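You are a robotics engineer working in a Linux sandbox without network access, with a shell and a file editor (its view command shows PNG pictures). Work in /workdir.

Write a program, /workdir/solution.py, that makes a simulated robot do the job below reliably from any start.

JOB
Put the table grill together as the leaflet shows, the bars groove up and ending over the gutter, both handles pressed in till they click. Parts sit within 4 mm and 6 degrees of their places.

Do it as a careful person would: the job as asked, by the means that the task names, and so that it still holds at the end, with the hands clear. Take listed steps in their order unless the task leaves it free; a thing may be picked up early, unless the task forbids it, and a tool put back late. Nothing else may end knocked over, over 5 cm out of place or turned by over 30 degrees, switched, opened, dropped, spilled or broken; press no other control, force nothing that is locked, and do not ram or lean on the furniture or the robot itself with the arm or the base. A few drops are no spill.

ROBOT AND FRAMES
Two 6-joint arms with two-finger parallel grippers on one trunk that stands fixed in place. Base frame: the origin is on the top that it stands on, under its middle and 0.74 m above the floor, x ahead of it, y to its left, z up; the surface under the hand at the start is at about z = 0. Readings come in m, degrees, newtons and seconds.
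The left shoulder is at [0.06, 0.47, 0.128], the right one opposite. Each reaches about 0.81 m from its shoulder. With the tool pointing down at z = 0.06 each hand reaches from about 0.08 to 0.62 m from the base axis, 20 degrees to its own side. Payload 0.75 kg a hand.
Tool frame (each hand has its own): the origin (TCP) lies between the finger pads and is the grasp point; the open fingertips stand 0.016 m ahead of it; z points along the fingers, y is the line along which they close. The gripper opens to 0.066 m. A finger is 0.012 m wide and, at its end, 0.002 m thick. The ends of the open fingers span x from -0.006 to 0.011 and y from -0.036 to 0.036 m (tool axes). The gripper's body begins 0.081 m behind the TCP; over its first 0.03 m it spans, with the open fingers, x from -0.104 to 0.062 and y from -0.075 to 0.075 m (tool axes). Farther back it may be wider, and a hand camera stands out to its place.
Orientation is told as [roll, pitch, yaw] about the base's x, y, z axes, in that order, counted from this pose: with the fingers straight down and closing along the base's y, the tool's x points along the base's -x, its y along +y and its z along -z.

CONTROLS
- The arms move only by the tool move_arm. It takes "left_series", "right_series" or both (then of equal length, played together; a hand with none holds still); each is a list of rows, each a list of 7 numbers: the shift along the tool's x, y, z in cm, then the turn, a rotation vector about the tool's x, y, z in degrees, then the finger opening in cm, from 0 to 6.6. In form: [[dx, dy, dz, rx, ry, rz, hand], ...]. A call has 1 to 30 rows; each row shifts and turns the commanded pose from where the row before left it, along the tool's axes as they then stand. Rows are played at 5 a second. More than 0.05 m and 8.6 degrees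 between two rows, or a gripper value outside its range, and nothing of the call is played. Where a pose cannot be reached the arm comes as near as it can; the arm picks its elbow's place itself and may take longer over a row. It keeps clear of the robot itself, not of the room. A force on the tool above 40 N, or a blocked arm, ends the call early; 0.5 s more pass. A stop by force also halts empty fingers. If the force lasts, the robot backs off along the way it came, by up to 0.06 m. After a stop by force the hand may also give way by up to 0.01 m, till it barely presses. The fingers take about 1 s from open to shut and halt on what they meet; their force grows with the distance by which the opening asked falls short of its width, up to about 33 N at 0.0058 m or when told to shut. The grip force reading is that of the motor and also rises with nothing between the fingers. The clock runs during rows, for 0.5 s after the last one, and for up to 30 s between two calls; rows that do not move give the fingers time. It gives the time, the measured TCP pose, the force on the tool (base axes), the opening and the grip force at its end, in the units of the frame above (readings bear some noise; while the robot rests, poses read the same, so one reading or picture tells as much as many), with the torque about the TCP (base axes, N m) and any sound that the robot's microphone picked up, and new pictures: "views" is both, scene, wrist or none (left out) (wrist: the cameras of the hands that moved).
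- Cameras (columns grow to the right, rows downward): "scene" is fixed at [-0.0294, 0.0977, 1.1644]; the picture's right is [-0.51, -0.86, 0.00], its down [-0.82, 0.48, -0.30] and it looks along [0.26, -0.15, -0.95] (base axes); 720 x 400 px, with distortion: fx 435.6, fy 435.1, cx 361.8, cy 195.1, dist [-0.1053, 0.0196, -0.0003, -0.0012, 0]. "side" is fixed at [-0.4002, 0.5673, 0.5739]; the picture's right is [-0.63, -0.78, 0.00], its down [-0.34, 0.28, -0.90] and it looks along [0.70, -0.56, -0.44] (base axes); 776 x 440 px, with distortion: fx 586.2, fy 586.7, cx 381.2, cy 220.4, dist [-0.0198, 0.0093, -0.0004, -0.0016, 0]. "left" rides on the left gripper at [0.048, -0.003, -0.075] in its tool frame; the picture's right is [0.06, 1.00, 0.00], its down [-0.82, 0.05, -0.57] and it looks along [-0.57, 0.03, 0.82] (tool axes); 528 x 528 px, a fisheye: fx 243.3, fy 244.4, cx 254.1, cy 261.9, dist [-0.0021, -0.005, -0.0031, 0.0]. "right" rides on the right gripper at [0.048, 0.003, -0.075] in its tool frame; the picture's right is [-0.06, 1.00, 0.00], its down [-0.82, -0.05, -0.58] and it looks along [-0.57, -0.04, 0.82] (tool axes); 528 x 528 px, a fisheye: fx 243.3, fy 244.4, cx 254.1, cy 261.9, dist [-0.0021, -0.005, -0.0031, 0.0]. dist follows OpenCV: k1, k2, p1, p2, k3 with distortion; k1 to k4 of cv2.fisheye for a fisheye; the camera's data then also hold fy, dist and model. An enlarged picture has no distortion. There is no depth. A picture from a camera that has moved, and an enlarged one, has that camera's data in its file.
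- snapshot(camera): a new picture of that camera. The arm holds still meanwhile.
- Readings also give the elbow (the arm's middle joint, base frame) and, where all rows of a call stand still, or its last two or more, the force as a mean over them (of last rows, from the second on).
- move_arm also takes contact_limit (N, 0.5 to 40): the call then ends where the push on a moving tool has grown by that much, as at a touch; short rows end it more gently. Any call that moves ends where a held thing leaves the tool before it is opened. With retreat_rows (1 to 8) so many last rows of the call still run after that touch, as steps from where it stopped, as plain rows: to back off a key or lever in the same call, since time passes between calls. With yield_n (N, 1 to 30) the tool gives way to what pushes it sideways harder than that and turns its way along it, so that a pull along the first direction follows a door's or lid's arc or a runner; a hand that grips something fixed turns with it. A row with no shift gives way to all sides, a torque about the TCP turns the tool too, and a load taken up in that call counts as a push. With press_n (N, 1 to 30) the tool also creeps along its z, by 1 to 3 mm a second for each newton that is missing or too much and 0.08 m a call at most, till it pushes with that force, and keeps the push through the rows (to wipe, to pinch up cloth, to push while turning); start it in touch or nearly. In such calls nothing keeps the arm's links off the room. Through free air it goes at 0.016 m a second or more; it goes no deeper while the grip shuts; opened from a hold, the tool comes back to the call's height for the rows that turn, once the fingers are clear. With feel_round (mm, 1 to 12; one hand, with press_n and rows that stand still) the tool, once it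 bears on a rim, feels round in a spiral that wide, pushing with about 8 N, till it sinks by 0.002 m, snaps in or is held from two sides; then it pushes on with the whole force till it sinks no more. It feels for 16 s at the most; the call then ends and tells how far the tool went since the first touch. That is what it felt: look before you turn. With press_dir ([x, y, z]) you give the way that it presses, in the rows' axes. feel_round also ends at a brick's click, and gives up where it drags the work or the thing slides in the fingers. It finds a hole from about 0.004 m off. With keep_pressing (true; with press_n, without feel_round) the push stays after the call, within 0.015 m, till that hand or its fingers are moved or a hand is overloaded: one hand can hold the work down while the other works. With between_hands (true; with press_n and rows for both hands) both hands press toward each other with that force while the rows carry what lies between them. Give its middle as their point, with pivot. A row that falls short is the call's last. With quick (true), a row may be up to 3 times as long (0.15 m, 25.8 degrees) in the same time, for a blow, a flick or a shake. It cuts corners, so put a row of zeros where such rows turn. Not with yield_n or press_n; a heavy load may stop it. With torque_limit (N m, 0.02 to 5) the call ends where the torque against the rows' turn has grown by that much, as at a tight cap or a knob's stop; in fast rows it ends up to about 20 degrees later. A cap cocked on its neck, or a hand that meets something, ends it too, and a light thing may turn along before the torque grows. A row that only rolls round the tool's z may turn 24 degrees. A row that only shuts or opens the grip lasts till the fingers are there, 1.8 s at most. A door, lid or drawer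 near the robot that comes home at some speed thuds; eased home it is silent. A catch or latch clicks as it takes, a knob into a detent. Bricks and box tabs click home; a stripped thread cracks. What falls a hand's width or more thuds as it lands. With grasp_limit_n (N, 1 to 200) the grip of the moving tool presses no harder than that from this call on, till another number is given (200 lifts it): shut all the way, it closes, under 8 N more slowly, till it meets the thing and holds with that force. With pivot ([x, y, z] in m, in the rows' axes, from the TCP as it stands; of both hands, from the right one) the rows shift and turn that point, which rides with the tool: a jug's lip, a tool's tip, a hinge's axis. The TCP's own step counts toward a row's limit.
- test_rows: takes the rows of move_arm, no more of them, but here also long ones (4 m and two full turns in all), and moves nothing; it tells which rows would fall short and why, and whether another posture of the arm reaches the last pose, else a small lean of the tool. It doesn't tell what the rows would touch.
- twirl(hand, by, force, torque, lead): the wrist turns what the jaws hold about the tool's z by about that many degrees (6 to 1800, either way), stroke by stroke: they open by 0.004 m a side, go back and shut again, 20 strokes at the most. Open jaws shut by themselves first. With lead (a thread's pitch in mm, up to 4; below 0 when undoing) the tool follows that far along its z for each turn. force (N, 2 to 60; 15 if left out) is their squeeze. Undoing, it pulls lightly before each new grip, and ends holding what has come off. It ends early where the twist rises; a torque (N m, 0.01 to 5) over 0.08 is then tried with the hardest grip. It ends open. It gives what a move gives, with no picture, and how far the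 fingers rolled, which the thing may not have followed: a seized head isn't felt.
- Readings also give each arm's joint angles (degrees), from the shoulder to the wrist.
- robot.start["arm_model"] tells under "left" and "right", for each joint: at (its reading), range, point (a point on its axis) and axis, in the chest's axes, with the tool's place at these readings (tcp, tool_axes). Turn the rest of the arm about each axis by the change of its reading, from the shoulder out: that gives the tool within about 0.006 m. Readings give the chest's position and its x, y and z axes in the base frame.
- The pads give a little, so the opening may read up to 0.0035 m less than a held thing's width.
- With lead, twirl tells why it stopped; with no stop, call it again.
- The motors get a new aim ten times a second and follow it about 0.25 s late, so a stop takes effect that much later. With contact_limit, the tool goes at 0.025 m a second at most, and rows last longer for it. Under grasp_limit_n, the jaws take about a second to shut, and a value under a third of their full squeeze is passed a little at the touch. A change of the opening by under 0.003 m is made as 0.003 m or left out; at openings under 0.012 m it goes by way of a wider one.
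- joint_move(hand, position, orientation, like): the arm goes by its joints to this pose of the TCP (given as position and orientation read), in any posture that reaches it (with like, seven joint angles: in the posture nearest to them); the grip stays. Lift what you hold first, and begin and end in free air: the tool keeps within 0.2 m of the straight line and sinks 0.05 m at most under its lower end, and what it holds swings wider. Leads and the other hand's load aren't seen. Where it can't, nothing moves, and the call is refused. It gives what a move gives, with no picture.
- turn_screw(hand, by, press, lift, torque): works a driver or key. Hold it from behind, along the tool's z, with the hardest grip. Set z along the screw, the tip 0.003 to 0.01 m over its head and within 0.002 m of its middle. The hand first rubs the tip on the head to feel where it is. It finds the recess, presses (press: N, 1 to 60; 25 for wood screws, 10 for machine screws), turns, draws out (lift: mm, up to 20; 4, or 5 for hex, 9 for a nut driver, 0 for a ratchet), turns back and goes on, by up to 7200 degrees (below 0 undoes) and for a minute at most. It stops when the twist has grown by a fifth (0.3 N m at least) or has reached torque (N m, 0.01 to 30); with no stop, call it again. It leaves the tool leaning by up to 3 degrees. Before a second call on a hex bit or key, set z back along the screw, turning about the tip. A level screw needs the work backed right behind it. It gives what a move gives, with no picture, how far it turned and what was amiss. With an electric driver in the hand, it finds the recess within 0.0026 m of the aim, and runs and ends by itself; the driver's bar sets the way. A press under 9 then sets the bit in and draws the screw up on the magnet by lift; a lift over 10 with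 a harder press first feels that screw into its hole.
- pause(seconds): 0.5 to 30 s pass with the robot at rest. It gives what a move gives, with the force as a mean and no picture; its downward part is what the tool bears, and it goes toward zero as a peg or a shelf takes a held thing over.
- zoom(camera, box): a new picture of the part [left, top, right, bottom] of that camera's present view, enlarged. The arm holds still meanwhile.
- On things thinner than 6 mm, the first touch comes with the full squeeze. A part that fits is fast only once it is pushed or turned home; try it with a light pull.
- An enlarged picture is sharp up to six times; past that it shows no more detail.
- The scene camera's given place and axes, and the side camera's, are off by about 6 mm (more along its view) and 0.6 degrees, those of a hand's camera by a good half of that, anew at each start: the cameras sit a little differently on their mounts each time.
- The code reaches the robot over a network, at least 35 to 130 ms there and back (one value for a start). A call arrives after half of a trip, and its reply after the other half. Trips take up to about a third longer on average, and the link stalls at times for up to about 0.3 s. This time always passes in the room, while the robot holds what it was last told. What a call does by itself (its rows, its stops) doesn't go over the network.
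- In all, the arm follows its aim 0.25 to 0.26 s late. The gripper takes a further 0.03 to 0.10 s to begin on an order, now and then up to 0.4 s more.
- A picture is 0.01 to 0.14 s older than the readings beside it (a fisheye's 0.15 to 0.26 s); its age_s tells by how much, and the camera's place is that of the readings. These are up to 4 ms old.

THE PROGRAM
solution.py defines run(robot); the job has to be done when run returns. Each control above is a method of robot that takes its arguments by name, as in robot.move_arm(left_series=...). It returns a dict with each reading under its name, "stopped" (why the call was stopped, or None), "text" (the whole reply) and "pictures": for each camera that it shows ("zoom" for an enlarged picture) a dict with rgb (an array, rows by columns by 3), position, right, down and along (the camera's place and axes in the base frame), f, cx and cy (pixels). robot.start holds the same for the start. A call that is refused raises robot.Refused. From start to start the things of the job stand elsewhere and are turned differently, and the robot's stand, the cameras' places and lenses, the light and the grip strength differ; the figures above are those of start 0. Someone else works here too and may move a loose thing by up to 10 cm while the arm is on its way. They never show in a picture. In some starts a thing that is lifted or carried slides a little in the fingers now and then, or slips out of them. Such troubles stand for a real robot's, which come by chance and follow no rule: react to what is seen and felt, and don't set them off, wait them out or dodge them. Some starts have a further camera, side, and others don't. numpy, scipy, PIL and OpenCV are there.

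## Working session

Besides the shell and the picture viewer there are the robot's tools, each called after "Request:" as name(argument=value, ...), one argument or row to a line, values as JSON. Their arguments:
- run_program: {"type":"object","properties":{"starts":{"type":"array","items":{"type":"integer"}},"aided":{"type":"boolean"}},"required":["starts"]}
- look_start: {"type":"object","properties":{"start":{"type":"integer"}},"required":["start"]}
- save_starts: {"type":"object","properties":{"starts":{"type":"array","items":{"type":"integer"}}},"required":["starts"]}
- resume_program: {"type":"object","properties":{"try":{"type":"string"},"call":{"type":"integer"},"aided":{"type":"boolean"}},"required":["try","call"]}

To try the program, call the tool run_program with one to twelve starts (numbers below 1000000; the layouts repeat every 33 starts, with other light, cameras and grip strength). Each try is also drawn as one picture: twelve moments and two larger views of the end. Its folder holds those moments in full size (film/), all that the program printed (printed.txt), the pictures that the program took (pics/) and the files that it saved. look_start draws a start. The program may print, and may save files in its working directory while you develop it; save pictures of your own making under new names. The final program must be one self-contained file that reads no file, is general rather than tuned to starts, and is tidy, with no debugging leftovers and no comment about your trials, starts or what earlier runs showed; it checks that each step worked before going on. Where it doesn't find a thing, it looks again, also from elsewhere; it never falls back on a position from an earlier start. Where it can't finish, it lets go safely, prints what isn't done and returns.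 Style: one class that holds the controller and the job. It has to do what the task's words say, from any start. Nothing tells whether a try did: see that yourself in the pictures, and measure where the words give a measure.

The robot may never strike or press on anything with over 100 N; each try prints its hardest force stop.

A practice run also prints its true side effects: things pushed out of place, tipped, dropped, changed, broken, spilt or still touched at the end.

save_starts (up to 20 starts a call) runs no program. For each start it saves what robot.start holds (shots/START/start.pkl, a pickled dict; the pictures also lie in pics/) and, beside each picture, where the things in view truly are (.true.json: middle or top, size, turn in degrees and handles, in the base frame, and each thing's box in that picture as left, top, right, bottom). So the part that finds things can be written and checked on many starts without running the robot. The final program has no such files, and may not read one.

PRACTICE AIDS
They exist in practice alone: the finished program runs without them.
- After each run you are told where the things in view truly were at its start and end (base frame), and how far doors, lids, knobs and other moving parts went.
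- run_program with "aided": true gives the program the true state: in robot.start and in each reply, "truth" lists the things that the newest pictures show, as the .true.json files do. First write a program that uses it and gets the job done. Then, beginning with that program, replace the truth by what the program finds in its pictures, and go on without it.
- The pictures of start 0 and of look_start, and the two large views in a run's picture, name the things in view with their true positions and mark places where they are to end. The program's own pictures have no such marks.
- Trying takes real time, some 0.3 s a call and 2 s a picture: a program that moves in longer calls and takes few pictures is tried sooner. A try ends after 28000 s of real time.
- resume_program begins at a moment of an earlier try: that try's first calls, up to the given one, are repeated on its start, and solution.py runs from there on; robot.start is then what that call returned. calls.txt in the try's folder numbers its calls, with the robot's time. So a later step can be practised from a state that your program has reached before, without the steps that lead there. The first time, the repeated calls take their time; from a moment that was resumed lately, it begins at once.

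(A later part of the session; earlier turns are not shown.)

```bash
cd /workdir && cat src/f_job.py
```

```text
# ---------------------------------------------------------------- the controller and the job

FRICTION = np.array([0.3, 0.65, 0.46, 0.22, 0.18, 0.35]) * DEG
CAMERA_NOISE = spread(0.4, 0.12)
WIDE_OPEN = 0.066
STAND_OFF = 0.055
TABLE = (np.array([0.03, -0.68]), np.array([0.78, 0.72]))
CRAMPED, HAND_OVER, PUT_DOWN = 5.0, 6.0, 18.0
PATIENCE = 12


class Trouble(Exception):
    """Something did not go as planned."""


class Lost(Trouble):
    """A thing is not where it was thought to be."""


def backed(T, distance=STAND_OFF):
    return T @ pose([0, 0, -distance])


def raised(T, height):
    return pose(UP * height) @ T


def among(thing, things):
    return any(thing is other for other in things)


class GrillBuilder:
    """Finds the parts, calibrates both arms on the firebox and builds the grill step by step."""

    def __init__(self, robot):
        self.robot, self.rng = robot, np.random.default_rng(0)
        self.hands = [self.make_hand("left", 0), self.make_hand("right", 18)]
        self.furniture = [(MAST, np.eye(4))] + [(FOOT, pose(h.arm.shoulder * [1, 1, 0])) for h in self.hands]
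        self.things, self.placed, self.phantoms, self.firebox = [], {}, [], None
        self.scene_error, self.clicked, self.fallen, self.failures = np.eye(4), False, [], 0
        deviations = np.r_[np.array([1.2, 1.2, 1.2, 3, 3, 3]) * DEG, [4 * MM] * 3, [0.6 * DEG] * 3,
                           [4 * MM] * 3, [0.7 * DEG] * 3]
        self.covariance = np.diag(np.r_[deviations, deviations, [1e-5] * 6] ** 2)

    def make_hand(self, name, first):
        start = self.robot.start
        arm, T, lens = arm_geometry(start, name), read_pose(start, name), make_view(start["pictures"][name])
        return Record(name=name, arm=arm, lens=lens, q=inverse(arm, T)[0], lag=np.zeros(6), opening=WIDE_OPEN,
                      gap=WIDE_OPEN, load=None, hold=None, width=0.0, anchors=0, offsets=np.zeros(6), base=np.eye(4),
                      eye=inv(T) @ lens.T, span=slice(first, first + 18), side=np.sign(arm.shoulder[1]))

    def other(self, hand):
        return self.hands[hand is self.hands[0]]

    # ------------------------------------------------------------ where everything is

    def tool(self, hand, q=None):
        return hand.base @ forward(hand.arm, hand.q if q is None else q)[0]

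    def joints_for(self, hand, T):
        return inverse(hand.arm, inv(hand.base) @ T)

    def note(self, reply):
        """Takes in the readings. The joints trail their aims by `lag`."""
        self.clicked |= bool(re.search(r"heard.*(snap|click)", reply["text"]))
        for hand in self.hands:
            q = inverse(hand.arm, read_pose(reply, hand.name))[0] + hand.offsets
            hand.q, hand.lag = q, hand.lag + hand.q - q
            hand.gap, hand.force = reply[hand.name + "_finger_gap"], np.array(reply[hand.name + "_ft_force"])
            if hand.load:
                hand.load.T = self.tool(hand) @ hand.hold

    def solids(self, *without):
        return [(SHAPES[t.kind], t.T) for t in self.things if not among(t, without)]

    def arm_solids(self, hand, q=None):
        q = hand.q if q is None else q
        return gripper_solids(self.tool(hand, q), hand.gap) + link_solids(hand.arm, q)

    def nearest_hand(self, T):
        return min(self.hands, key=lambda hand: norm(T[:3, 3] - hand.arm.shoulder))

    def loose(self, kind):
        return [t for t in self.things if t.kind == kind and not among(t, self.placed.values())]

    def rooms(self, hand, q, gap=0.0):
        """How far the arm and its load stay from the table and from each other thing, at the joint angles q."""
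        T = self.tool(hand, q)
        spheres = [gripper_spheres(T, max(hand.gap, hand.opening, gap)), forearm_spheres(hand.arm, q)]
        if hand.load:
            spheres.append(shape_spheres(SHAPES[hand.load.kind], T @ hand.hold))
        spheres = np.concatenate(spheres, -2)
        solids = self.solids(hand.load) + self.furniture + self.arm_solids(self.other(hand))
        return np.concatenate([clearances(spheres, solids), height_of(spheres)[..., None]], -1)

    # ------------------------------------------------------------ moving

    def play(self, hand, path, still=0, unload=False, **options):
        """Runs through joint angles, aiming past each by the joints' friction. To unload is to give up a push."""
        q, lag = hand.q, np.clip(hand.lag, -FRICTION, FRICTION)
        aims, run = [q + (hand.lag if unload else lag)], np.zeros(6)
        for target in path:
            moves, way = np.abs(target - q) > 0.08 * DEG, np.sign(target - q)
            run = np.where(moves, (way * run > 0) * run + target - q, run)
            q, lag = np.where(moves, target, q), np.where(moves, way * np.maximum(way * lag, 0.85 * FRICTION), lag)
            aims.append(q + lag)
        rows = rows_through(forward(hand.arm, np.array(aims + aims[-1:] * still) - hand.offsets)[0], hand.opening)
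        for first in range(0, len(rows), 30):
            reply = self.robot.move_arm(**{hand.name + "_series": rows[first:first + 30]}, **options)
            if reply["stopped"]:
                break
        hand.lag = aims[-1] - hand.q
        self.note(reply)
        hand.lag = np.where(np.abs(run) > 3 * DEG, np.sign(run) * FRICTION, hand.lag)
        if reply["stopped"] or options:
            hand.lag = np.zeros(6)
        for each in self.hands:
            if each.load and each.gap < max(each.width - 0.006, 0.4 * each.width):
                self.fallen, each.load = [each.load], None
                raise Lost(f"the {self.fallen[0].kind} has slipped out of the fingers")
        if reply["stopped"] and not options:
            raise Trouble(reply["stopped"])
        return reply

    def follow(self, hand, corners, stride, **options):
        """Goes along a line through joint angles, easing in and out, with rows no longer than stride."""
        dense = np.vstack([np.linspace(a, b, 12, endpoint=False) for a, b in zip([hand.q, *corners], corners)]
                          + [corners[-1]])
        T = forward(hand.arm, dense)[0]
        length = np.r_[0, np.cumsum(separation(T[1:], T[:-1], 0.28) + 1e-9)]
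        calls = int(length[-1] / (20 * stride)) + 1
        for k in range(calls):
            count = int(length[-1] / calls / stride) + 2
            paces = np.minimum(np.minimum(np.arange(1, count + 3), np.arange(count + 2, 0, -1)), 3)
            marks = (k + np.cumsum(paces) / paces.sum()) * length[-1] / calls
            self.play(hand, np.column_stack([np.interp(marks, length, angles) for angles in dense.T]), **options)

    def glide(self, hand, T, stride=0.012, **options):
        """Goes straight to the tool pose T."""
        start = self.tool(hand)
        twist = twist_between(start, T)
        q, slack = self.joints_for(hand, np.array([nudged(start, twist * u) for u in np.linspace(0.2, 1, 5)]))
        if slack.min() < -6 * DEG:
            raise Trouble("out of reach")
        self.follow(hand, q, stride, **options)

    def settle(self, hand, T, tolerance=1.0 * MM, tries=3):
        """Corrects what the soft joints left over, sideways more finely than along the fingers."""
        pushed = np.zeros(3)
        for _ in range(tries):
            miss = twist_between(self.tool(hand), T)
            pushed += miss[:3]
            if norm(miss * [1, 1, 0.4, 0.04, 0.04, 0.08]) < tolerance:
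                break
            if norm(pushed) > 0.012 and norm(hand.force) > 14:
                raise Trouble("the hand is held back")
            if norm(miss * [1, 1, 1, 0.2, 0.2, 0.2]) > 0.015:
                self.glide(hand, T)
            else:
                self.play(hand, [hand.q + 0.85 * (self.joints_for(hand, T)[0] - hand.q)])

    def route(self, hand, goal, tries=700):
        """Corners of a way to the joint angles `goal` that soon gains room from everything, and keeps it.

        Branches are grown from both ends, upward first, till two of them can be joined.
        """
        ends = self.tool(hand, np.array([hand.q, goal]))
        given = np.minimum(self.rooms(hand, np.array([hand.q, goal])), 0.031)[:, None] - 0.003
        least_slack, slope, most = min(self.joints_for(hand, ends)[1].min(), 0) - DEG, 0.35, 0.028

        def is_free(a, b):
            path = np.linspace(a, b, int(np.abs(b - a).max() / 0.04) + 3)
            T = self.tool(hand, path)
            again, slack = self.joints_for(hand, T)
            need = np.minimum((given + slope * separation(ends[:, None], T, 0.1)[..., None]).min(0), most)
            return (slack.min() > least_slack and np.abs(again - path).max() < 0.01
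                    and all((self.rooms(hand, path[part]) >= need[part]).all() for part in (slice(-1, 0, -5), slice(None))))

        if is_free(hand.q, goal):
            return [goal]
        trees, lift = ([[hand.q]], [[goal]]), np.array([0, -1, 0, 0, 0.4, 0])
        for k in range(tries):
            slope, most = (slope, most) if k < 250 else (0.12, 0.02)
            own, others = trees[k % 2], trees[1 - k % 2]
            branch = own[self.rng.integers(len(own)) if k > 3 else 0]
            size = (0.12, 0.3)[k // 2] if k < 4 else self.rng.choice([0.06, 0.15, 0.4])
            branch = branch + [branch[-1] + size * (lift if k < 4 else 0.6 * lift + self.rng.normal(size=6))]
            if not is_free(*branch[-2:]):
                continue
            own.append(branch)
            for other in sorted(others, key=lambda way: len(way) + norm(way[-1] - branch[-1]))[:3]:
                if is_free(branch[-1], other[-1]):
                    way = (branch + other[::-1])[::-1 if k % 2 else 1]
                    for n in range(len(way) - 2, 0, -1):
                        if is_free(way[n - 1], way[n + 1]):
                            del way[n]
                    return way[1:]
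        raise Trouble("no free way")

    def travel(self, hand, T, still=0):
        self.follow(hand, self.route(hand, self.joints_for(hand, T)[0]), 0.028 if hand.load else 0.034, still=still)

    def retire(self, hand, out_of_sight=False):
        """Takes the arm out of the other's way, or right out of the scene camera's view of the table."""
        place, yaw = ((-0.02, 0.8, 0.25), 100) if out_of_sight else ((0.33, 0.5, 0.3), 0)
        T = pose(np.array(place) * [1, hand.side, 1], about(2, hand.side * yaw * DEG) @ DOWN_AXES)
        if norm((self.tool(hand) - T)[:3, 3]) > 0.03:
            self.travel(hand, T)

    def open_to(self, hand, opening):
        hand.opening = float(np.clip(opening, 0.012, WIDE_OPEN))
        if abs(hand.gap - hand.opening) > 0.002:
            self.play(hand, [], still=2)

    # ------------------------------------------------------------ looking

    def sight(self, hand, view, q, subject):
        """What a picture from this hand's camera at q can show of the subject."""
        hands = gripper_solids(self.tool(hand, q), hand.gap) + self.arm_solids(self.other(hand))
        solids = [(shape, T) for shape, T in self.solids(subject) if norm((T - subject.T)[:2, 3]) < 0.3]
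        return Record(view=view, camera=self.tool(hand, q) @ hand.eye, doubt=None, hands=hands, blockers=hands + solids)

    def sensitivity(self, hand, q):
        """How the firebox's apparent pose, seen at q, hangs on the calibration; and that pose's covariance."""
        T, axes, points = forward(hand.arm, q)
        camera, spot = hand.base @ T @ hand.eye, self.firebox.T[:3, 3]
        H, from_camera = np.zeros((6, 42)), lever(spot - camera[:3, 3])
        H[:, 36:] = np.eye(6)
        H[:, hand.span] = -np.hstack([np.vstack([np.cross(axes, spot - points).T, axes.T]),
                                      lever(spot - hand.arm.shoulder), from_camera @ np.kron(np.eye(2), T[:3, :3])])
        return H, H @ self.covariance @ H.T + from_camera @ CAMERA_NOISE @ from_camera.T

    def loosen_firebox(self, shift_mm, turn_deg):
        self.covariance[36:, 36:] += spread((shift_mm, shift_mm, 0), (0, 0, turn_deg))

    def anchor(self, hand, view):
        """Improves the calibration by the firebox in a new picture. Gives the camera's pose, or None."""
        H, S = self.sensitivity(hand, hand.q)
        sight = self.sight(hand, view, hand.q, self.firebox)
        doubt = np.sqrt(np.trace(S[:3, :3]))
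        fit = fit_pose([sight], SHAPES["firebox"], self.firebox.T, S, tries=300 if doubt > 0.006 else 32)
        if fit.count < 60 or min(fit.support, fit.firmness) < 0.45:
            return None
        hand.anchors += 1
        gain = self.covariance @ H.T @ inv(S)
        change = gain @ twist_between(self.firebox.T, fit.T)
        self.covariance -= gain @ (S - inv(inv(S) + fit.information)) @ gain.T
        self.firebox.T = nudged(self.firebox.T, change[36:])
        for thing in self.placed.values():
            thing.T = self.firebox.T @ thing.within
        for each in self.hands:
            joints, base, eye = change[each.span].reshape(3, 6)
            each.offsets, each.q, each.eye = each.offsets + joints, each.q + joints, nudged(each.eye, eye)
            each.base = nudged(pose(each.arm.shoulder), base) @ pose(-each.arm.shoulder) @ each.base
        return self.firebox.T @ inv(fit.T) @ sight.camera

    def look(self, hand, subject, closely=True):
        """Takes a picture from where the hand is, enlarged if the subject is small in it."""
        view = make_view(self.robot.snapshot(camera=hand.name)["pictures"][hand.name])
        camera = self.firebox and self.anchor(hand, view)
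        sight = self.sight(hand, view, hand.q, subject)
        sight.anchored, sight.wide = camera is not None, view
        sight.camera, sight.doubt = (camera, CAMERA_NOISE) if sight.anchored else (sight.camera, 6 * CAMERA_NOISE)
        points = apply(inv(sight.camera) @ subject.T, SHAPES[subject.kind].corners)
        pixels = project(view, points)
        size = max(np.ptp(pixels, axis=0).max() * 1.3, 0.2 * view.f[0] / norm(points.mean(0)))
        corners = (pixels.min(0) + pixels.max(0)) / 2 + np.array([[-0.5], [0.5]]) * size
        if closely and size < 300 and in_view(view, corners.mean(0), 90):
            area = np.clip(corners, 0, view.size).astype(int).ravel().tolist()
            sight.view = make_view(self.robot.zoom(camera=hand.name, box=area)["pictures"]["zoom"])
        return sight

    def telling(self, sight, subject):
        """What a sight would tell about the subject's pose, as an information matrix."""
        mid, half = seen_pieces(sight, SHAPES[subject.kind], subject.T)
        if len(mid) < 8:
            return np.zeros((6, 6))
        *_, jacobian, weight = edge_motion(sight.view, sight.camera, mid, half, subject.T[:3, 3])
        from_camera = lever(subject.T[:3, 3] - sight.camera[:3, 3])
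        edges = (jacobian.T * weight) @ jacobian / 6 + 1e-6 * np.eye(6)
        return inv(inv(edges) + from_camera @ CAMERA_NOISE @ from_camera.T)

    def go_and_look(self, hand, subject, earlier=(), distances=(0.16, 0.26), lowest=35, margin=0.03):
        """Goes to the free place from which a picture adds most to what is known of the subject, and takes it."""
< truncated lines 285-697 >
...way))), 0.004)
        self.glide(hand, backed(self.tool(hand)), 0.008, unload=True)
        thing.T, thing.merit, self.fallen = shifted(start, way), 30, [thing]

    def pick(self, step):
        """Takes up a part for this step, and gives the hand that holds it."""
        thing, hand = self.choose(step)
        self.inspect(hand, thing)
        thing.merit -= 5
        plan = self.plan_pick(thing, step, self.hands)
        if plan.hand is not hand and np.isfinite(plan.cost):
            hand = plan.hand
            self.inspect(hand, thing)
            plan = self.plan_pick(thing, step, [hand])
        if plan.cost > (PUT_DOWN + 2 * CRAMPED if self.failures % 3 == 2 else 1000):
            self.nudge(thing)
            raise Trouble(f"the {thing.kind} had to be pushed free")
        self.reach_for(hand, thing, plan.grasp, self.solids(thing))
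        self.close_on(hand, thing, grasps_of(thing.kind).width[plan.grasp])
        self.glide(hand, raised(self.tool(hand), 0.05), 0.008)
        return hand

    def hand_over(self, giver, relay):
        taker, thing = self.other(giver), giver.load
        self.retire(taker)
        self.travel(giver, relay.place @ inv(giver.hold), still=2)
        self.weigh_up(giver)
        self.reach_for(taker, thing, relay.grasp, self.arm_solids(giver))
        self.close_on(taker, thing, grasps_of(thing.kind).width[relay.grasp])
        self.let_go(giver, giver.width + 0.012)
        self.retire(giver)
        return taker

    def sink(self, hand, T):
        """Goes down toward T till the hand is borne up, and gives the height at which that was."""
        free, height = hand.force[2], (self.tool(hand) - T)[2, 3]
        for _ in range(12):
            before = height
            self.glide(hand, raised(T, max(height - 0.007, -0.002)), 0.003)
            height = (self.tool(hand) - T)[2, 3]
            if height < 0.0005 or (hand.force[2] - free > 6 and before - height < 0.005):
                break
        return height

    def lower(self, hand, goal, mouth, lead):
        """Lowers the load into its guides, `lead` to the side; where it lands on their rim, it lifts and tries anew.

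        Tells whether it went down.
        """
        T, height = shifted(goal @ inv(hand.hold), lead), mouth
        for attempt in range(5):
            aim = shifted(T, [*self.rng.normal(0, attempt * 0.15 * MM, 2), 0])
            self.glide(hand, raised(aim, height + 0.009), unload=attempt > 0)
            for above in (0.006, 0.004, 0.0025):
                now = (self.tool(hand) - T)[2, 3]
                self.settle(hand, raised(aim, min(height + above, max(now - 0.001, height + 0.001))), 0.5 * MM, 1)
            height = self.sink(hand, aim)
            if height < (0.006 if hand.load.kind == "handle" else 0.0022):
                break
        else:
            self.glide(hand, raised(T, mouth + 0.02), 0.008, still=2, unload=True)
            return False
        down = self.tool(hand)
        for push in (2, 3.5, 5) if lead.any() else ():
            self.glide(hand, shifted(down, -push * lead), 0.002, unload=True)
            if (T - self.tool(hand))[:3, 3] @ lead > lead @ lead:
                break
        self.play(hand, [hand.q], unload=True)
        return True

    def seen_at_seat(self, step, thing):
        """The fit of a part about its seat, from where the hands are."""
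        self.loosen_firebox(1, 0.5)
        sights = [self.look(hand, thing) for hand in self.hands]
        return fit_pose(sights, SHAPES[thing.kind], self.firebox.T @ step.seat, spread(3, 3))

    def stands_in_holes(self, step, handle):
        fit = self.seen_at_seat(step, handle)
        distance, angle = mismatch("handle", fit.T, self.firebox.T @ step.seat)
        return fit.support > 0.5 and distance < 7 * MM and angle < 6 * DEG

    def install(self, hand, step):
        thing, planned = hand.load, hand.hold
        self.retire(self.other(hand))
        within = inv(self.firebox.T) @ self.goal_for(hand, step)[0]
        self.travel(hand, raised(self.firebox.T @ within, step.hover) @ inv(hand.hold), still=2)
        self.clicked = False
        for _ in range(4):
            self.loosen_firebox(1, 0.5)
            sights = self.weigh_up(hand)
            if not any(sight.anchored for sight in sights):
                if not any(self.go_and_look(self.other(hand), self.firebox).anchored for _ in range(2)):
                    raise Lost("the firebox is not where it was")
                self.weigh_up(hand)
            if norm(twist_between(planned, hand.hold) * np.repeat([1, 0.08], 3)) > 0.02:
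                raise Trouble(f"the {thing.kind} has shifted in the fingers")
            goal = self.firebox.T @ within
            self.glide(hand, raised(goal, step.hover) @ inv(hand.hold))
            if self.lower(hand, goal, step.mouth, self.firebox.T[:3, :3] @ step.lead):
                if step.kind != "handle" or self.clicked or self.stands_in_holes(step, thing):
                    break
                self.glide(hand, raised(self.tool(hand), step.hover), 0.008, still=2)
        else:
            raise Trouble(f"the {thing.kind} does not go down")
        self.let_go(hand, self.opening_for(self.tool(hand), hand.width, self.solids()))
        thing.T, thing.merit = self.firebox.T @ step.seat, 30
        self.verify(step, thing)
        thing.home = step.kind != "handle" or self.clicked

    def plan_press(self, handle, both):
        """Hands, each with a pose in which its shut fingertips lie across the top of a handle's grip."""
        places = np.array(list(itertools.product((-26, 0, 26), range(-20, 21, 10), range(-40, 41, 10), (90, -90))))
        tools = np.array([handle.T @ pose([x * MM, 0, 0]) @ spin(x=a) @ pose(9.2 * MM * UP) @ spin(y=b) @ spin(x=180)
                          @ spin(z=c) @ pose(-16 * MM * UP) for x, a, b, c in places])
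        joints = [self.joints_for(hand, tools)[0] for hand in self.hands]
        costs = np.array([self.rate(hand, tools, np.zeros(len(tools)), self.solids(handle)) + 0.3 * np.abs(q - hand.q).max(1)
                          for hand, q in zip(self.hands, joints)]) + norm(places / [15, 12, 25, 90], axis=1) ** 2
        if not np.isfinite(costs.min()):
            raise Trouble("no hand gets at the handle")
        which, k = np.unravel_index(costs.argmin(), costs.shape)
        plan, least, (left, right) = [(self.hands[which], tools[k])], np.inf, self.hands
        spheres = np.concatenate([gripper_spheres(tools, 0.0), forearm_spheres(right.arm, joints[1])], -2)
        for k in np.argsort(costs[0])[:np.isfinite(costs[0]).sum()] if both else ():
            if costs[0, k] + costs[1].min() < least:
                room = clearance(spheres, gripper_solids(tools[k], 0.0) + link_solids(left.arm, joints[0][k]), 0.015)
                total = costs[0, k] + np.where(room > 0.012, costs[1], np.inf)
                if total.min() < least:
                    plan, least = [(left, tools[k]), (right, tools[total.argmin()])], total.min()
        return plan

    def press_home(self, handle):
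        """Presses a handle down harder and harder till it clicks; where one hand was not enough, with both."""
        plan, self.clicked = self.plan_press(handle, both=self.failures % 3 > 0), False
        for hand in self.hands:
            self.retire(hand)
        for hand, T in plan:
            hand.opening = 0.0
            self.travel(hand, backed(T))
            self.glide(hand, raised(T, 0.008))
            self.settle(hand, raised(T, 0.006))
            self.sink(hand, T)
        for force, (hand, T) in itertools.product((10, 16, 22, 27, 30, 30), plan):
            if not self.clicked and (T - self.tool(hand))[2, 3] < 0.008:
                self.play(hand, [], still=8, press_n=force, press_dir=(-self.tool(hand)[2, :3]).tolist(), keep_pressing=True)
        handle.home = self.clicked
        for hand, T in plan:
            self.play(hand, [], still=8, press_n=1, press_dir=(-self.tool(hand)[2, :3]).tolist())
        for hand, T in plan:
            self.glide(hand, raised(backed(T, 0.04), 0.015))
        if not handle.home:
            raise Trouble("the handle does not click")

    def verify(self, step, thing):
        fit = self.seen_at_seat(step, thing)
        if fit.support < 0.4:
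            raise Lost(f"the {thing.kind} is not at its seat")
        thing.T = fit.T
        distance, angle = mismatch(thing.kind, thing.T, self.firebox.T @ step.seat)
        if distance > 3.2 * MM or angle > 4.5 * DEG:
            raise Trouble(f"the {thing.kind} does not sit right")
        thing.within = inv(self.firebox.T) @ thing.T
        self.placed[step.name] = thing

    def goal_for(self, hand, step):
        """The way round in which the hand best builds in its load as it now holds it, and the cost of that."""
        goals = self.firebox.T @ step.loose @ symmetries(step.kind)
        costs = self.rate(hand, goals @ inv(hand.hold), np.full(len(goals), hand.width), self.solids(hand.load), step.hover)
        return goals[costs.argmin()], costs.min()

    def free_spots(self, hand, rests):
        """Poses of the load, in any of these rests, at which the hand can leave it on the table; the nearest first."""
        count, solids = 6000, self.solids(hand.load)
        spots = np.tile(np.eye(4), (count, 1, 1))
        spots[:, :3, :3] = about(2, self.rng.uniform(0, 2 * np.pi, count))
        spots[:, :2, 3] = self.rng.uniform([0.08, -0.55], [0.55, 0.55], (count, 2))
        spots = spots @ np.array(rests)[self.rng.integers(len(rests), size=count)]
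        spots = spots[np.argsort(np.abs(spots[:, 1, 3]) + 0.3 * spots[:, 0, 3])]
        spots = spots[self.joints_for(hand, spots @ inv(hand.hold))[1] > 5 * DEG][:1500]
        spots = spots[clearance(shape_spheres(SHAPES[hand.load.kind], spots), solids + self.furniture) > 0.025]
        return spots[self.rate(hand, spots @ inv(hand.hold), np.full(len(spots), hand.width), solids) < 2]

    def put_down(self, hand, step=None):
        """Lays the load on a free spot of the table: for a step, on one from which that is easier."""
        thing = hand.load
        upright = pose(axes=DOWN_AXES) @ hand.hold
        upright = shifted(upright, -UP * apply(upright, SHAPES[thing.kind].corners)[:, 2].min())
        spots = self.free_spots(hand, [rest_pose(thing.kind, *rest[:2]) for rest in RESTS[thing.kind][:2]])
        spots = spots if len(spots) else self.free_spots(hand, [upright])
        if not len(spots):
            raise Trouble(f"no place to put the {thing.kind} down")
        spot, least = spots[0], np.inf
        for thing.T in spots[:120:6] if step else ():
            cost = self.plan_pick(thing, step, self.hands).cost
            spot, least = (thing.T, cost) if cost < least else (spot, least)
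            if least < HAND_OVER:
                break
        T = spot @ inv(hand.hold)
        self.retire(self.other(hand))
        self.travel(hand, raised(T, 0.06))
        self.glide(hand, raised(T, 0.012 if step else 0.06))
        height = self.sink(hand, T)
        self.play(hand, [hand.q], unload=True)
        self.let_go(hand, self.opening_for(self.tool(hand), hand.width, self.solids()))
        thing.T, thing.merit, self.fallen = spot, 30, [thing]
        if step and height > 0.005:
            raise Lost(f"the {thing.kind} does not lie on the table")

    def build_in(self, step):
        hand = next((hand for hand in self.hands if hand.load), None) or self.pick(step)
        for _ in range(5):
            if self.goal_for(hand, step)[1] < 4 * CRAMPED:
                return self.install(hand, step)
            relay = self.relay(hand, step.kind, inv(hand.hold), hand.width, self.seating_costs(step, hand.load))
            if relay and (step.kind != "cup" or relay.cost < 2 * HAND_OVER):
                hand = self.hand_over(hand, relay)
            else:
                self.put_down(hand, step)
                hand = self.pick(step)
        raise Trouble(f"the {step.kind} does not get to its seat")

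    # ------------------------------------------------------------ the job

    def back_off(self):
        """Takes the hands out of whatever they are near."""
        for hand in sorted(self.hands, key=lambda hand: bool(hand.load)):
            if not hand.load and hand.opening == 0:
                self.open_to(hand, hand.width + 0.01)
            if self.rooms(hand, hand.q).min() < 0.02:
                T = self.tool(hand)
                q, slack = self.joints_for(hand, np.array([raised(T, 0.05), backed(T), raised(backed(T, 0.03), 0.03)]))
                room = self.rooms(hand, np.linspace(hand.q, q, 5)[1:]).min(-1).sum(0)
                self.follow(hand, [q[np.argmax(room + np.minimum(slack, 0))]], 0.008)

    def empty_hands(self):
        for hand in self.hands:
            if hand.load:
                self.put_down(hand)

    def open_steps(self):
        return [step for step in STEPS if step.name not in self.placed or not self.placed[step.name].home]

    def build(self):
        """Takes the steps in their order, each again after a trouble, and checks the grill at the end."""
        troubles, lost, checked = collections.Counter(), True, False
        while self.open_steps() or not checked:
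            steps = self.open_steps() or STEPS[-1:]
            step = next((s for s in steps if s.kind == steps[0].kind and troubles[s.name] < PATIENCE), None)
            if not step:
                return
            self.failures = troubles[step.name]
            try:
                self.back_off()
                if lost:
                    self.empty_hands()
                    self.take_stock(step.kind)
                    lost = False
                elif step.name not in self.placed:
                    self.build_in(step)
                elif not self.placed[step.name].home:
                    self.press_home(self.placed[step.name])
                elif not (checked := self.check_grill() and not self.open_steps()):
                    raise Lost("the grill has been disturbed")
            except (Trouble, self.robot.Refused, np.linalg.LinAlgError) as trouble:
                print(f"{step.name}: {trouble}")
                troubles[step.name] += 1
                lost = lost or isinstance(trouble, Lost) or troubles[step.name] % 3 == 0

    def finish(self):
        """Lets go of everything, takes the hands away and tells what is left undone."""
        for action in (self.back_off, self.empty_hands, self.back_off, *(functools.partial(self.retire, h) for h in self.hands)):
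            with contextlib.suppress(Trouble, self.robot.Refused):
                action()
        undone = ", ".join(step.name for step in self.open_steps())
        print(f"Not done: {undone}." if undone else "The grill is put together.")


def run(robot):
    builder = GrillBuilder(robot)
    try:
        builder.build()
    finally:
        builder.finish()
```

```bash
cd /workdir && sed -n 283,500p src/f_job.py
```

```text
    def go_and_look(self, hand, subject, earlier=(), distances=(0.16, 0.26), lowest=35, margin=0.03):
        """Goes to the free place from which a picture adds most to what is known of the subject, and takes it."""
        count, rng = 1500, self.rng
        far = rng.uniform(*distances, count) + 0.2 * (rng.random(count) < 0.3) * rng.random(count)
        aim = about(2, rng.uniform(0, 2 * np.pi, count)) @ about(1, np.arccos(rng.uniform(-1, -np.sin(lowest * DEG), count)))
        cameras = np.tile(np.eye(4), (count, 1, 1))
        cameras[:, :3, 3] = middle_of(subject.kind, subject.T) - far[:, None] * aim[..., 2]
        cameras[:, :3, :3] = aim @ about(2, rng.uniform(0, 2 * np.pi, count)) @ about(0, -rng.uniform(0.15, 0.5, count))
        q, slack = self.joints_for(hand, cameras @ inv(hand.eye))
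        cost = 0.35 * np.abs(q - hand.q).max(1) + 8 * np.maximum(far - distances[1], 0)
        order = [k for k in np.argsort(cost + 0.8 * rng.random(count)) if slack[k] > 3 * DEG][:90]
        order = [k for k, room in zip(order, self.rooms(hand, q[order], WIDE_OPEN) if order else ())
                 if room.min() > margin][:20]
        prior = inv(inv(spread(5, 5)) + sum(self.telling(sight, subject) for sight in earlier))
        merits = []
        for k in order:
            doubt = self.sensitivity(hand, q[k])[1] if subject is self.firebox else prior
            told = self.telling(self.sight(hand, hand.lens, q[k], subject), subject)
            merits.append(np.linalg.slogdet(np.eye(6) + doubt @ told)[1] / 2 - cost[k])
        for best in np.argsort(merits)[::-1][:4]:
            try:
                way = self.route(hand, q[order[best]], 60)
            except Trouble:
                continue
            self.follow(hand, way, 0.034, still=2)
            self.open_to(hand, WIDE_OPEN)
            return self.look(hand, subject, closely=subject is not self.firebox)
        raise Trouble(f"no place to see the {subject.kind} from")

    def scan(self):
        """A chart of the table from the scene camera, with both arms out of the way: the whole, then enlarged parts."""
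        for hand in self.hands:
            self.retire(hand, out_of_sight=True)
        views = [make_view(self.robot.snapshot(camera="scene")["pictures"]["scene"])]
        whole = views[0]
        grid = np.stack(np.meshgrid(*(np.arange(a, b, 0.02) for a, b in zip(*TABLE)), [0.0]), -1).reshape(-1, 3)
        pixels = project(whole, apply(inv(whole.T), grid))
        pixels = pixels[in_view(whole, pixels, 0)]
        size = whole.size / np.clip(whole.T[2, 3] / whole.f[0] / 0.0008, 2, 6)

        def starts(values, axis):
            count = int(max(0, np.ceil((np.ptp(values) - size[axis]) / (size[axis] - 8)))) + 1
            return np.linspace(values.min(), values.max() - size[axis], count).clip(0, whole.size[axis] - size[axis])

        for y in starts(pixels[:, 1], 1):
            for x in starts(pixels[np.abs(pixels[:, 1] - y - size[1] / 2) < size[1] / 2 + 3, 0], 0):
                area = [int(x), int(y), int(x + size[0]), int(y + size[1])]
                views.append(make_view(self.robot.zoom(camera="scene", box=area)["pictures"]["zoom"]))
        for view in views:
            view.T = self.scene_error @ view.T
        return make_chart(views, *TABLE)

    def take_stock(self, kind):
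        """Finds anew everything that is not built in, and searches on where a part of this kind is missing."""
        steady = self.placed and self.check_grill()
        chart = self.scan()
        known = [t for t in self.things if t.kind == "leaflet"] or find_leaflet(chart)
        seen = [] if steady else survey(chart, {"firebox": 1}, known)
        if not steady:
            self.adopt((seen or self.look_around("firebox"))[0])
        known += [self.firebox, *self.placed.values()]
        found = survey(chart, {each: count - sum(t.kind == each for t in known) for each, count in STOCK.items()}, known)
        for thing in found:
            before = next((t for t in self.things if alike(t, thing)), None)
            thing.merit = before.merit if before else 30 * bool(self.things)
        self.things = known + [t for t in found if not any(alike(t, phantom) for phantom in self.phantoms)]
        if not steady:
            self.calibrate()
        if seen:
            error = level(self.firebox.T) @ inv(level(seen[0].T))
            self.scene_error = error @ self.scene_error
            for thing in found:
                thing.T = error @ thing.T
        if sum(t.kind == kind for t in self.things) < STOCK[kind]:
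            self.seek(kind, chart)

    def adopt(self, found):
        """Takes a find for the firebox, with all that is built into it."""
        self.firebox = Record(kind="firebox", T=level(found.T))
        for thing in self.placed.values():
            thing.T = self.firebox.T @ thing.within
        self.loosen_firebox(12, 1.5)

    def calibrate(self):
        """Learns each arm's errors, and the firebox's place, from pictures of the firebox."""
        for hand in self.hands:
            self.retire(hand)
            good, needed = 0, max(8 - hand.anchors, 2)
            for _ in range(2 * needed + 2):
                if good < needed:
                    distances, margin = ((0.22, 0.34), 0.03) if good > 1 else ((0.3, 0.36), 0.039)
                    good += self.go_and_look(hand, self.firebox, (), distances, 40, margin).anchored
            self.retire(hand)
            if good < 0.6 * needed:
                raise Lost("the firebox is not where it was seen")

    def check_grill(self):
        """Tells whether the firebox stands where it stood. Parts that have left their seats count as loose again."""
        sights = []
        for hand in self.hands * 2:
            if sum(sight.anchored for sight in sights) < 2:
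                self.retire(self.other(hand))
                self.loosen_firebox(2, 0.7)
                sights.append(self.go_and_look(hand, self.firebox, (), (0.22, 0.32), 45))
        sights = [sight for sight in sights if sight.anchored]
        for step in reversed(STEPS):
            thing = self.placed.get(step.name)
            if sights and thing and not any(t.kind in COVERS.get(step.kind, ()) for t in self.placed.values()):
                blockers = self.solids(thing)
                if not self.sits([Record(**vars(s) | {"blockers": s.hands + blockers}) for s in sights], step, thing):
                    hand, closer = self.nearest_hand(thing.T), []
                    self.retire(self.other(hand))
                    for _ in range(2):
                        closer.append(self.go_and_look(hand, thing, closer))
                    if not self.sits(closer, step, thing):
                        del self.placed[step.name]
        return bool(sights)

    def sits(self, sights, step, thing):
        fit = fit_pose(sights, SHAPES[thing.kind], self.firebox.T @ thing.within, spread(2, 2))
        distance, angle = mismatch(thing.kind, fit.T, self.firebox.T @ step.seat)
        return fit.support > 0.45 and distance < 3.8 * MM and angle < 5.5 * DEG

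    def close_charts(self, kind):
        """Charts from the hand cameras, one after the other: where something fell, then all over the table."""
        spots = [thing.T[:2, 3] for thing in self.fallen] + list(itertools.product((0.42, 0.2), (0.12, -0.12, 0.36, -0.36)))
        for spot in np.array(spots):
            target = Record(kind="cup", T=pose([*spot, 0.03]))
            hand = self.nearest_hand(target.T)
            self.retire(self.other(hand))
            with contextlib.suppress(Trouble):
                sight = self.go_and_look(hand, target, (), (0.3, 0.36), 55)
                sight.wide.T = sight.camera
                yield make_chart([sight.wide], spot - 0.22, spot + 0.22)

    def look_around(self, kind):
        for chart in self.close_charts(kind):
            if found := survey(chart, {kind: 1}, []):
                return found
        raise Lost(f"the {kind} is not to be seen")

    def seek(self, kind, chart):
        """Looks for a part that may have fallen onto other things, till a closer look bears out one of the finds."""
        for count, chart in enumerate(itertools.chain([chart], self.close_charts(kind))):
            finds = strays(chart, kind, self.things)[:6]
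            finds.sort(key=lambda find: 0.2 * sum(alike(find, phantom) for phantom in self.phantoms) - find.score)
            for thing in finds[:1 if count else 3]:
                thing.merit = 30
                self.things.append(thing)
                try:
                    return self.inspect(self.nearest_hand(thing.T), thing)
                except Trouble:
                    self.things = [t for t in self.things if t is not thing]

    def refit(self, thing, sights):
        """The best fit of a loose thing to the sights, over the ways that it may lie."""
        def fitted(poses, shift, turn, tries):
            fits = [fit_pose(sights, SHAPES[kind], T, spread(shift, turn, T[:3, :3]), tries) for T in poses]
            for fit in fits:
                fit.firmness -= 24 * np.clip(unrest(kind, fit.T[None], solids)[0] - 0.003, 0, 0.015)
            return [fit for fit in fits if not any(alike(Record(kind=kind, T=fit.T), t, 0.01) for t in others)]

        kind, solids, others = thing.kind, self.solids(thing), [t for t in self.things if t is not thing]
        eye, middle = thing.T[:3, 3] + UP if thing.eye is None else thing.eye, pose(middle_of(kind, np.eye(4)))
        fits = [Record(T=thing.T, support=0, firmness=0, count=1000, each=np.zeros(len(sights)))]
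        fits += fitted(rolled(kind, thing.T, eye), 5, (9, 5, 5) if kind == "handle" else (5, 1.5, 2), 48)
        best = max(fits, key=conviction)
        if min(*best.each[-2:], best.firmness + 0.05) < 0.55 or thing.merit > 10 or self.failures:
            for roll in range(0, 180 if kind == "brick" else 360, 30):
                fits += fitted(leanings(kind, thing.T @ middle @ spin(x=roll) @ inv(middle), eye, solids)[:3], 7, (12, 4, 3), 16)
            best = max(fits, key=conviction)
            best = max([best] + fitted([best.T], 4, (8, 2, 2), 48), key=conviction)
        if kind == "handle":
            poses = [best.T @ spin(x=roll) for roll in (-30, -15, 0, 15, 30, 150, 165, 180, 195, 210)]
            best = max([best] + fitted(poses, 1.5, (7, 2, 2), 16), key=conviction)
        return best

    def inspect(self, hand, thing):
        """Measures a loose thing and its neighbours from two sides."""
        self.retire(self.other(hand))
        sights = [self.go_and_look(hand, thing)]
        while True:
            sights.append(self.go_and_look(hand, thing, sights))
            fit = self.refit(thing, sights)
            quality = (fit.support + fit.firmness) / 2
            if min(quality, *fit.each[-2:]) > 0.5 or (len(sights) == 4 and quality > 0.43):
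                break
            if min(quality, fit.each[-1]) < 0.35 or len(sights) == 4:
                self.phantoms.append(Record(kind=thing.kind, T=thing.T))
                raise Lost(f"the {thing.kind} is not where it was seen")
        thing.T, thing.eye = fit.T, None
        corners = apply(thing.T, SHAPES[thing.kind].mid[::5])
        for near in self.things:
            loose = near.kind != "leaflet" and not among(near, [thing, self.firebox, *self.placed.values()])
            if loose and clearance(np.insert(corners, 3, 0, 1), [(SHAPES[near.kind], near.T)]) < 0.035:
                wide = [Record(view=s.wide, camera=s.camera, doubt=None, blockers=s.hands + self.solids(near)) for s in sights]
                fit = fit_pose(wide, SHAPES[near.kind], near.T, spread(4, (4, 1.5, 2), near.T[:3, :3]), 24)
                if fit.support > 0.5 and fit.count > 25:
                    near.T = fit.T

    def weigh_up(self, hand):
        """Measures how the part lies in the hand, with its own camera and the other hand's; gives the sights."""
        def fitted(hold, shift, turn, tries):
            roll = turn / 3 + (10 if thing.kind in ("handle", "pan") else 1)
            covariance = spread((shift, shift / 2, shift), (roll, turn, turn / 2), self.tool(hand)[:3, :3])
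            return fit_pose(sights, SHAPES[thing.kind], self.tool(hand) @ hold, covariance, tries)

        thing, tips, sights = hand.load, pose([0, 0, 8 * MM]), []
        for attempt in range(3):
            own = self.sight(hand, hand.lens, hand.q, thing)
            sights.append(self.go_and_look(self.other(hand), thing, [own, *sights], (0.18, 0.28), lowest=0))
            if not attempt:
                sights.insert(0, self.look(hand, thing))
            fit, rivals = fitted(hand.hold, 2.5, 3, 48), [fitted(hand.hold, 9, 14, 200)]
            if max(fit.support, rivals[0].support) < 0.55:
                rivals += [fitted(tips @ spin(y=y) @ inv(tips) @ hand.hold, 9, 8, 48) for y in range(-90, 91, 15)]
            fit = max([fit] + [rival for rival in rivals if rival.support > fit.support + 0.03], key=conviction)
            if min(fit.support, fit.each[-1]) > 0.5:
```

```bash
cd /workdir && sed -n 500,700p src/f_job.py
```

```text
            if min(fit.support, fit.each[-1]) > 0.5:
                thing.T, hand.hold = fit.T, inv(self.tool(hand)) @ fit.T
                return sights
        raise Lost(f"the {thing.kind} is not to be seen in the hand")

    # ------------------------------------------------------------ planning

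    def rate(self, hand, tools, widths, solids, height=0.05):
        """The cost of holding something at each of the tool poses: above CRAMPED where the fingers must squeeze in."""
        slack = np.min([self.joints_for(hand, T)[1] for T in (tools, backed(tools), raised(tools, height))], axis=0)
        cost = np.full(len(tools), np.inf)
        usable = np.flatnonzero((slack > 2 * DEG) & (tools[:, 2, 2] < -0.4))
        if len(usable):
            spheres = gripper_spheres(tools[usable], widths[usable] + 0.006)
            room = np.minimum(clearance(spheres, solids + self.furniture, 0.008), height_of(spheres) + 0.003)
            arm = clearance(forearm_spheres(hand.arm, self.joints_for(hand, tools[usable])[0]), solids + self.furniture)
            tight = ((0.008 - room) / 0.004) ** 2 + 10 * np.maximum(0.5 - room / MM, 0)
            cost[usable] = (np.where((room > -2.5 * MM) & (arm > 0.02), tight, np.inf)
                            + np.maximum(1 - slack[usable] / (15 * DEG), 0))
        return cost

    def picking_costs(self, hand, thing):
        """The cost of taking a thing up with each grasp. After failures, chance has a say in it."""
        grasps = grasps_of(thing.kind)
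        chance = min(self.failures, 4) * self.rng.random(len(grasps.T))
        return grasps.cost + chance + self.rate(hand, thing.T @ grasps.T, grasps.width, self.solids(thing))

    def seating_costs(self, step, thing):
        """For each hand's name, the cost of building the part in with each grasp, whichever way round."""
        grasps, costs = grasps_of(step.kind), {}
        for hand in self.hands:
            least = np.full(len(grasps.T), np.inf)
            rated = self.rate(hand, self.firebox.T @ step.loose @ grasps.T, grasps.width, self.solids(thing), step.hover)
            np.minimum.at(least, grasps.family, np.where(rated < CRAMPED, rated, np.inf))
            costs[hand.name] = step.care * grasps.cost + least[grasps.family]
        return costs

    def meeting(self, giver, kind, held, taken):
        """A pose in the air at which the giver, with grasp `held`, and the other hand, with `taken`, both reach the part."""
        count, taker = 4000, self.other(giver)
        parts = np.tile(np.eye(4), (count, 1, 1))
        parts[:, :3, :3] = Rotation.from_quat(self.rng.normal(size=(count, 4))).as_matrix()
        parts[:, :3, 3] = self.rng.uniform([0.18, -0.2, 0.12], [0.5, 0.2, 0.34], (count, 3))
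        tools = parts[:, None] @ np.array([held, backed(held), taken, backed(taken)])
        (q, a), (p, b) = self.joints_for(giver, tools[:, :2]), self.joints_for(taker, tools[:, 2:])
        q, p, slack = q[:, 0], p[:, 0], np.minimum(a, b).min(1)
        cost = (2 * np.maximum(tools[:, ::2, 2, 2], 0).sum(1) - 3 * np.minimum(slack, 0.3) + 5 * parts[:, 2, 3]
                + 0.2 * (np.abs(q[:, 3:]).sum(1) + np.abs(p[:, 3:]).sum(1))
                + 0.7 * (norm((parts - self.firebox.T)[:, :2, 3], axis=1) < 0.17) - 2 * (kind == "pan") * parts[:, 2, 2])
        solids = self.solids(giver.load) + self.furniture
        for k in [k for k in np.argsort(cost) if slack[k] > 5 * DEG][:30]:
            spheres, part = gripper_spheres(tools[k], WIDE_OPEN), shape_spheres(SHAPES[kind], parts[k])
            arms = forearm_spheres(giver.arm, q[k]), forearm_spheres(taker.arm, p[k])
            every = np.vstack([*spheres, part, *arms])
            if (height_of(every) > 0.06 and clearance(every, solids) > 0.035
                    and clearance(np.vstack([*spheres[2:], arms[1], part]), link_solids(giver.arm, q[k])) > 0.02
                    and clearance(np.vstack([*spheres[:2], arms[0], part]), link_solids(taker.arm, p[k])) > 0.02):
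                return parts[k]
        return None

    def relay(self, hand, kind, held, width, seating):
        """The cheapest hand-over from the grasp `held` that leads to the seat, at once or by handing back."""
        grasps, onward = grasps_of(kind), seating[self.other(hand).name]
        for _ in range(2):
            options = np.argsort(onward)[:min(np.isfinite(onward).sum(), 600)]
            if len(options):
                costs = HAND_OVER + onward[options] + crowding(kind, held, width, options)
                for k in [k for k in np.argsort(costs) if np.isfinite(costs[k])][:5]:
                    place = self.meeting(hand, kind, held, grasps.T[options[k]])
                    if place is not None:
                        return Record(cost=costs[k], grasp=options[k], place=place)
            if "back" not in seating:
                seating["back"] = {}
            if hand.name not in seating["back"]:
                own, options = seating[hand.name], np.argsort(grasps.cost)[:900]
                back = np.full(len(own), np.inf)
                for k in [k for k in np.argsort(own) if np.isfinite(own[k])][:40:5]:
                    back[options] = np.minimum(back[options], own[k] + crowding(kind, grasps.T[k], grasps.width[k], options))
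                seating["back"][hand.name] = HAND_OVER + grasps.cost + back
            onward = seating["back"][hand.name]
        return None

    def plan_pick(self, thing, step, hands):
        """The hand and grasp with which a thing gets to its seat most easily."""
        grasps, seating, plans = grasps_of(step.kind), self.seating_costs(step, thing), []
        picking = [(hand, self.picking_costs(hand, thing)) for hand in hands]
        for hand, costs in picking:
            direct = costs + seating[hand.name] - grasps.cost
            plans += [(direct.min(), hand, direct.argmin()), (costs.min() + PUT_DOWN, hand, costs.argmin())]
        for hand, costs in picking:
            order = np.argsort(costs)
            for k in order[np.unique(np.geomspace(1, max(np.isfinite(costs).sum(), 1), 14).astype(int)) - 1]:
                if costs[k] + HAND_OVER < min(plan[0] for plan in plans):
                    relay = self.relay(hand, step.kind, grasps.T[k], grasps.width[k], seating)
                    plans += [(costs[k] + relay.cost, hand, k)] if relay else []
        cost, hand, grasp = min(plans, key=lambda plan: plan[0])
        return Record(cost=cost, hand=hand, grasp=grasp)

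    def choose(self, step):
        """The loose part that lies on the grill, or else is easiest to build in; and a hand to measure it with."""
        loose = self.loose(step.kind)
        middles = [apply(inv(self.firebox.T), middle_of(t.kind, t.T)) for t in loose]
        loose = [t for t, (x, y, z) in zip(loose, middles) if abs(x) < 0.15 and -0.125 < y < 0.085 and z > 0.03] or loose
        if not loose:
            raise Lost(f"no {step.kind} is to be seen")
        seating, grasps, options = self.seating_costs(step, loose[0]), grasps_of(step.kind), []
        for thing, hand in itertools.product(loose, self.hands):
            costs = self.picking_costs(hand, thing)
            cost = min((costs + seating[hand.name] - grasps.cost).min(),
                       costs.min() + HAND_OVER + min(seating[self.other(hand).name].min(), 2 * HAND_OVER),
                       100 + norm(thing.T[:3, 3] - hand.arm.shoulder))
            options.append((cost - thing.merit, thing, hand))
        return min(options, key=lambda option: option[0])[1:]

    def opening_for(self, T, width, solids):
        """The opening that leaves the fingers most room, between the part and what stands round it."""
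        margins = np.array([1.7, 2.3, 3, 4, 5, 6, 8]) * MM
        room = clearance(gripper_spheres(np.tile(T, (len(margins), 1, 1)), width + 2 * margins), solids, 0.008)
        return width + 2 * margins[np.argmax(np.minimum(margins, room) + 0.1 * margins)]

    # ------------------------------------------------------------ handling

    def close_on(self, hand, thing, width):
        """Shuts the fingers and takes the thing as the hand's load, centred between them."""
        hand.opening = 0.0
        self.play(hand, [], still=3)
        if not width - 0.0045 < hand.gap < width + 0.003:
            self.open_to(hand, max(width, hand.gap) + 0.012)
            raise Trouble(f"the fingers did not close on the {thing.kind} as they should")
        hand.load, hand.width, hand.hold = thing, width, inv(self.tool(hand)) @ thing.T

    def let_go(self, hand, opening):
        hand.load = None
        hand.opening = float(np.clip(opening, 0.012, WIDE_OPEN))
        self.play(hand, [], still=3)
        self.glide(hand, backed(self.tool(hand)), 0.01, still=2)

    def reach_for(self, hand, thing, grasp, solids):
        """Brings the open fingers round a thing, after a last look from close by."""
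        grasps, shape = grasps_of(thing.kind), SHAPES[thing.kind]
        self.open_to(hand, self.opening_for(thing.T @ grasps.T[grasp], grasps.width[grasp], solids + [(shape, thing.T)]))
        self.travel(hand, backed(thing.T @ grasps.T[grasp]), still=2)
        sight = self.look(hand, thing, closely=False)
        fit = fit_pose([sight], shape, thing.T, spread(1.5, 1))
        if fit.count > 15 and fit.support < 0.4:
            raise Lost(f"the {thing.kind} has gone")
        thing.T = fit.T
        T = thing.T @ grasps.T[grasp]
        self.glide(hand, backed(T, 0.024))
        self.settle(hand, backed(T, 0.024), 1.3 * MM)
        self.glide(hand, T, 0.005)
        self.settle(hand, T, 1.3 * MM, 2)

    def pushes(self, thing, way):
        """Poses of the shut fingers behind or on a thing from which they can move it that way, with costs."""
        shape, count = SHAPES[thing.kind], 600
        on_top, middle = self.rng.random(count) < 0.3, middle_of(thing.kind, thing.T)
        edges, tops = apply(thing.T, shape.mid), apply(thing.T, top_points(shape, thing.T))
        edges, tops = (points[self.rng.integers(len(points), size=count)] for points in (edges, tops))
        behind = edges - 0.008 * way / norm(way) - 0.005 * UP
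        tips = np.where(on_top[:, None], tops, np.maximum(behind, [-1, -1, 0.001]))
        leans, yaws = self.rng.normal(0, 0.25, (count, 3)) * [1, 1, 0], self.rng.uniform(0, 2 * np.pi, count)
        tools = np.tile(np.eye(4), (count, 1, 1))
        tools[:, :3, :3] = Rotation.from_rotvec(leans).as_matrix() @ about(2, yaws) @ DOWN_AXES
        tools[:, :3, 3] = tips - 16 * MM * tools[:, :3, 2]
        room = clearance(gripper_spheres(tools, 0.0), [(shape, thing.T)])
        costs = 8 * on_top + (np.cross(tips - middle, way)[:, 2] / norm(way) / 0.03) ** 2 + 5 * norm(leans, axis=1)
        usable = room > np.where(on_top, -0.003, 0.003)
        tools[on_top, 2, 3] -= 0.005
        return tools[usable], costs[usable]

    def nudge(self, thing):
        """Pushes or drags a part that no hand can close on toward a place where one can."""
        shape, solids, start, ways, plans = SHAPES[thing.kind], self.solids(thing), thing.T, [], []
        given = np.minimum(clearances(shape_spheres(shape, start), solids), 0.001) - 0.002
        for angle, length in itertools.product(range(0, 360, 30), (0.012, 0.025, 0.05)):
            way = length * (level(start) @ spin(z=angle))[:3, 0]
            path = np.array([shifted(start, way * u) for u in (0.3, 0.6, 1)])
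            if (clearances(shape_spheres(shape, path), solids) > given).all():
                thing.T = path[-1]
                ways.append((min(min(self.picking_costs(hand, thing).min() for hand in self.hands), 40 - 100 * length), way))
                thing.T = start
        for cost, way in sorted(ways, key=lambda pair: pair[0])[:8]:
            tools, costs = self.pushes(thing, way)
            for hand in self.hands if len(tools) else ():
                total = cost + costs + sum(self.rate(hand, pose(way * u) @ tools, np.full(len(tools), -0.006), solids)
                                           for u in (0, 0.6, 1.2))
                plans.append((total.min(), hand, tools[total.argmin()], way))
        cost, hand, T, way = min(plans, key=lambda plan: plan[0], default=(np.inf, None, None, None))
        if not np.isfinite(cost):
            raise Trouble(f"no hand gets at the {thing.kind}")
        self.retire(self.other(hand))
        hand.opening = 0.0
        self.travel(hand, backed(T), still=2)
        self.glide(hand, backed(T, 0.012))
        self.settle(hand, backed(T, 0.012))
        self.sink(hand, T)
        self.glide(hand, shifted(T, way * (1 + 0.009 / norm(way))), 0.004)
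        self.glide(hand, backed(self.tool(hand)), 0.008, unload=True)
        thing.T, thing.merit, self.fallen = shifted(start, way), 30, [thing]
```

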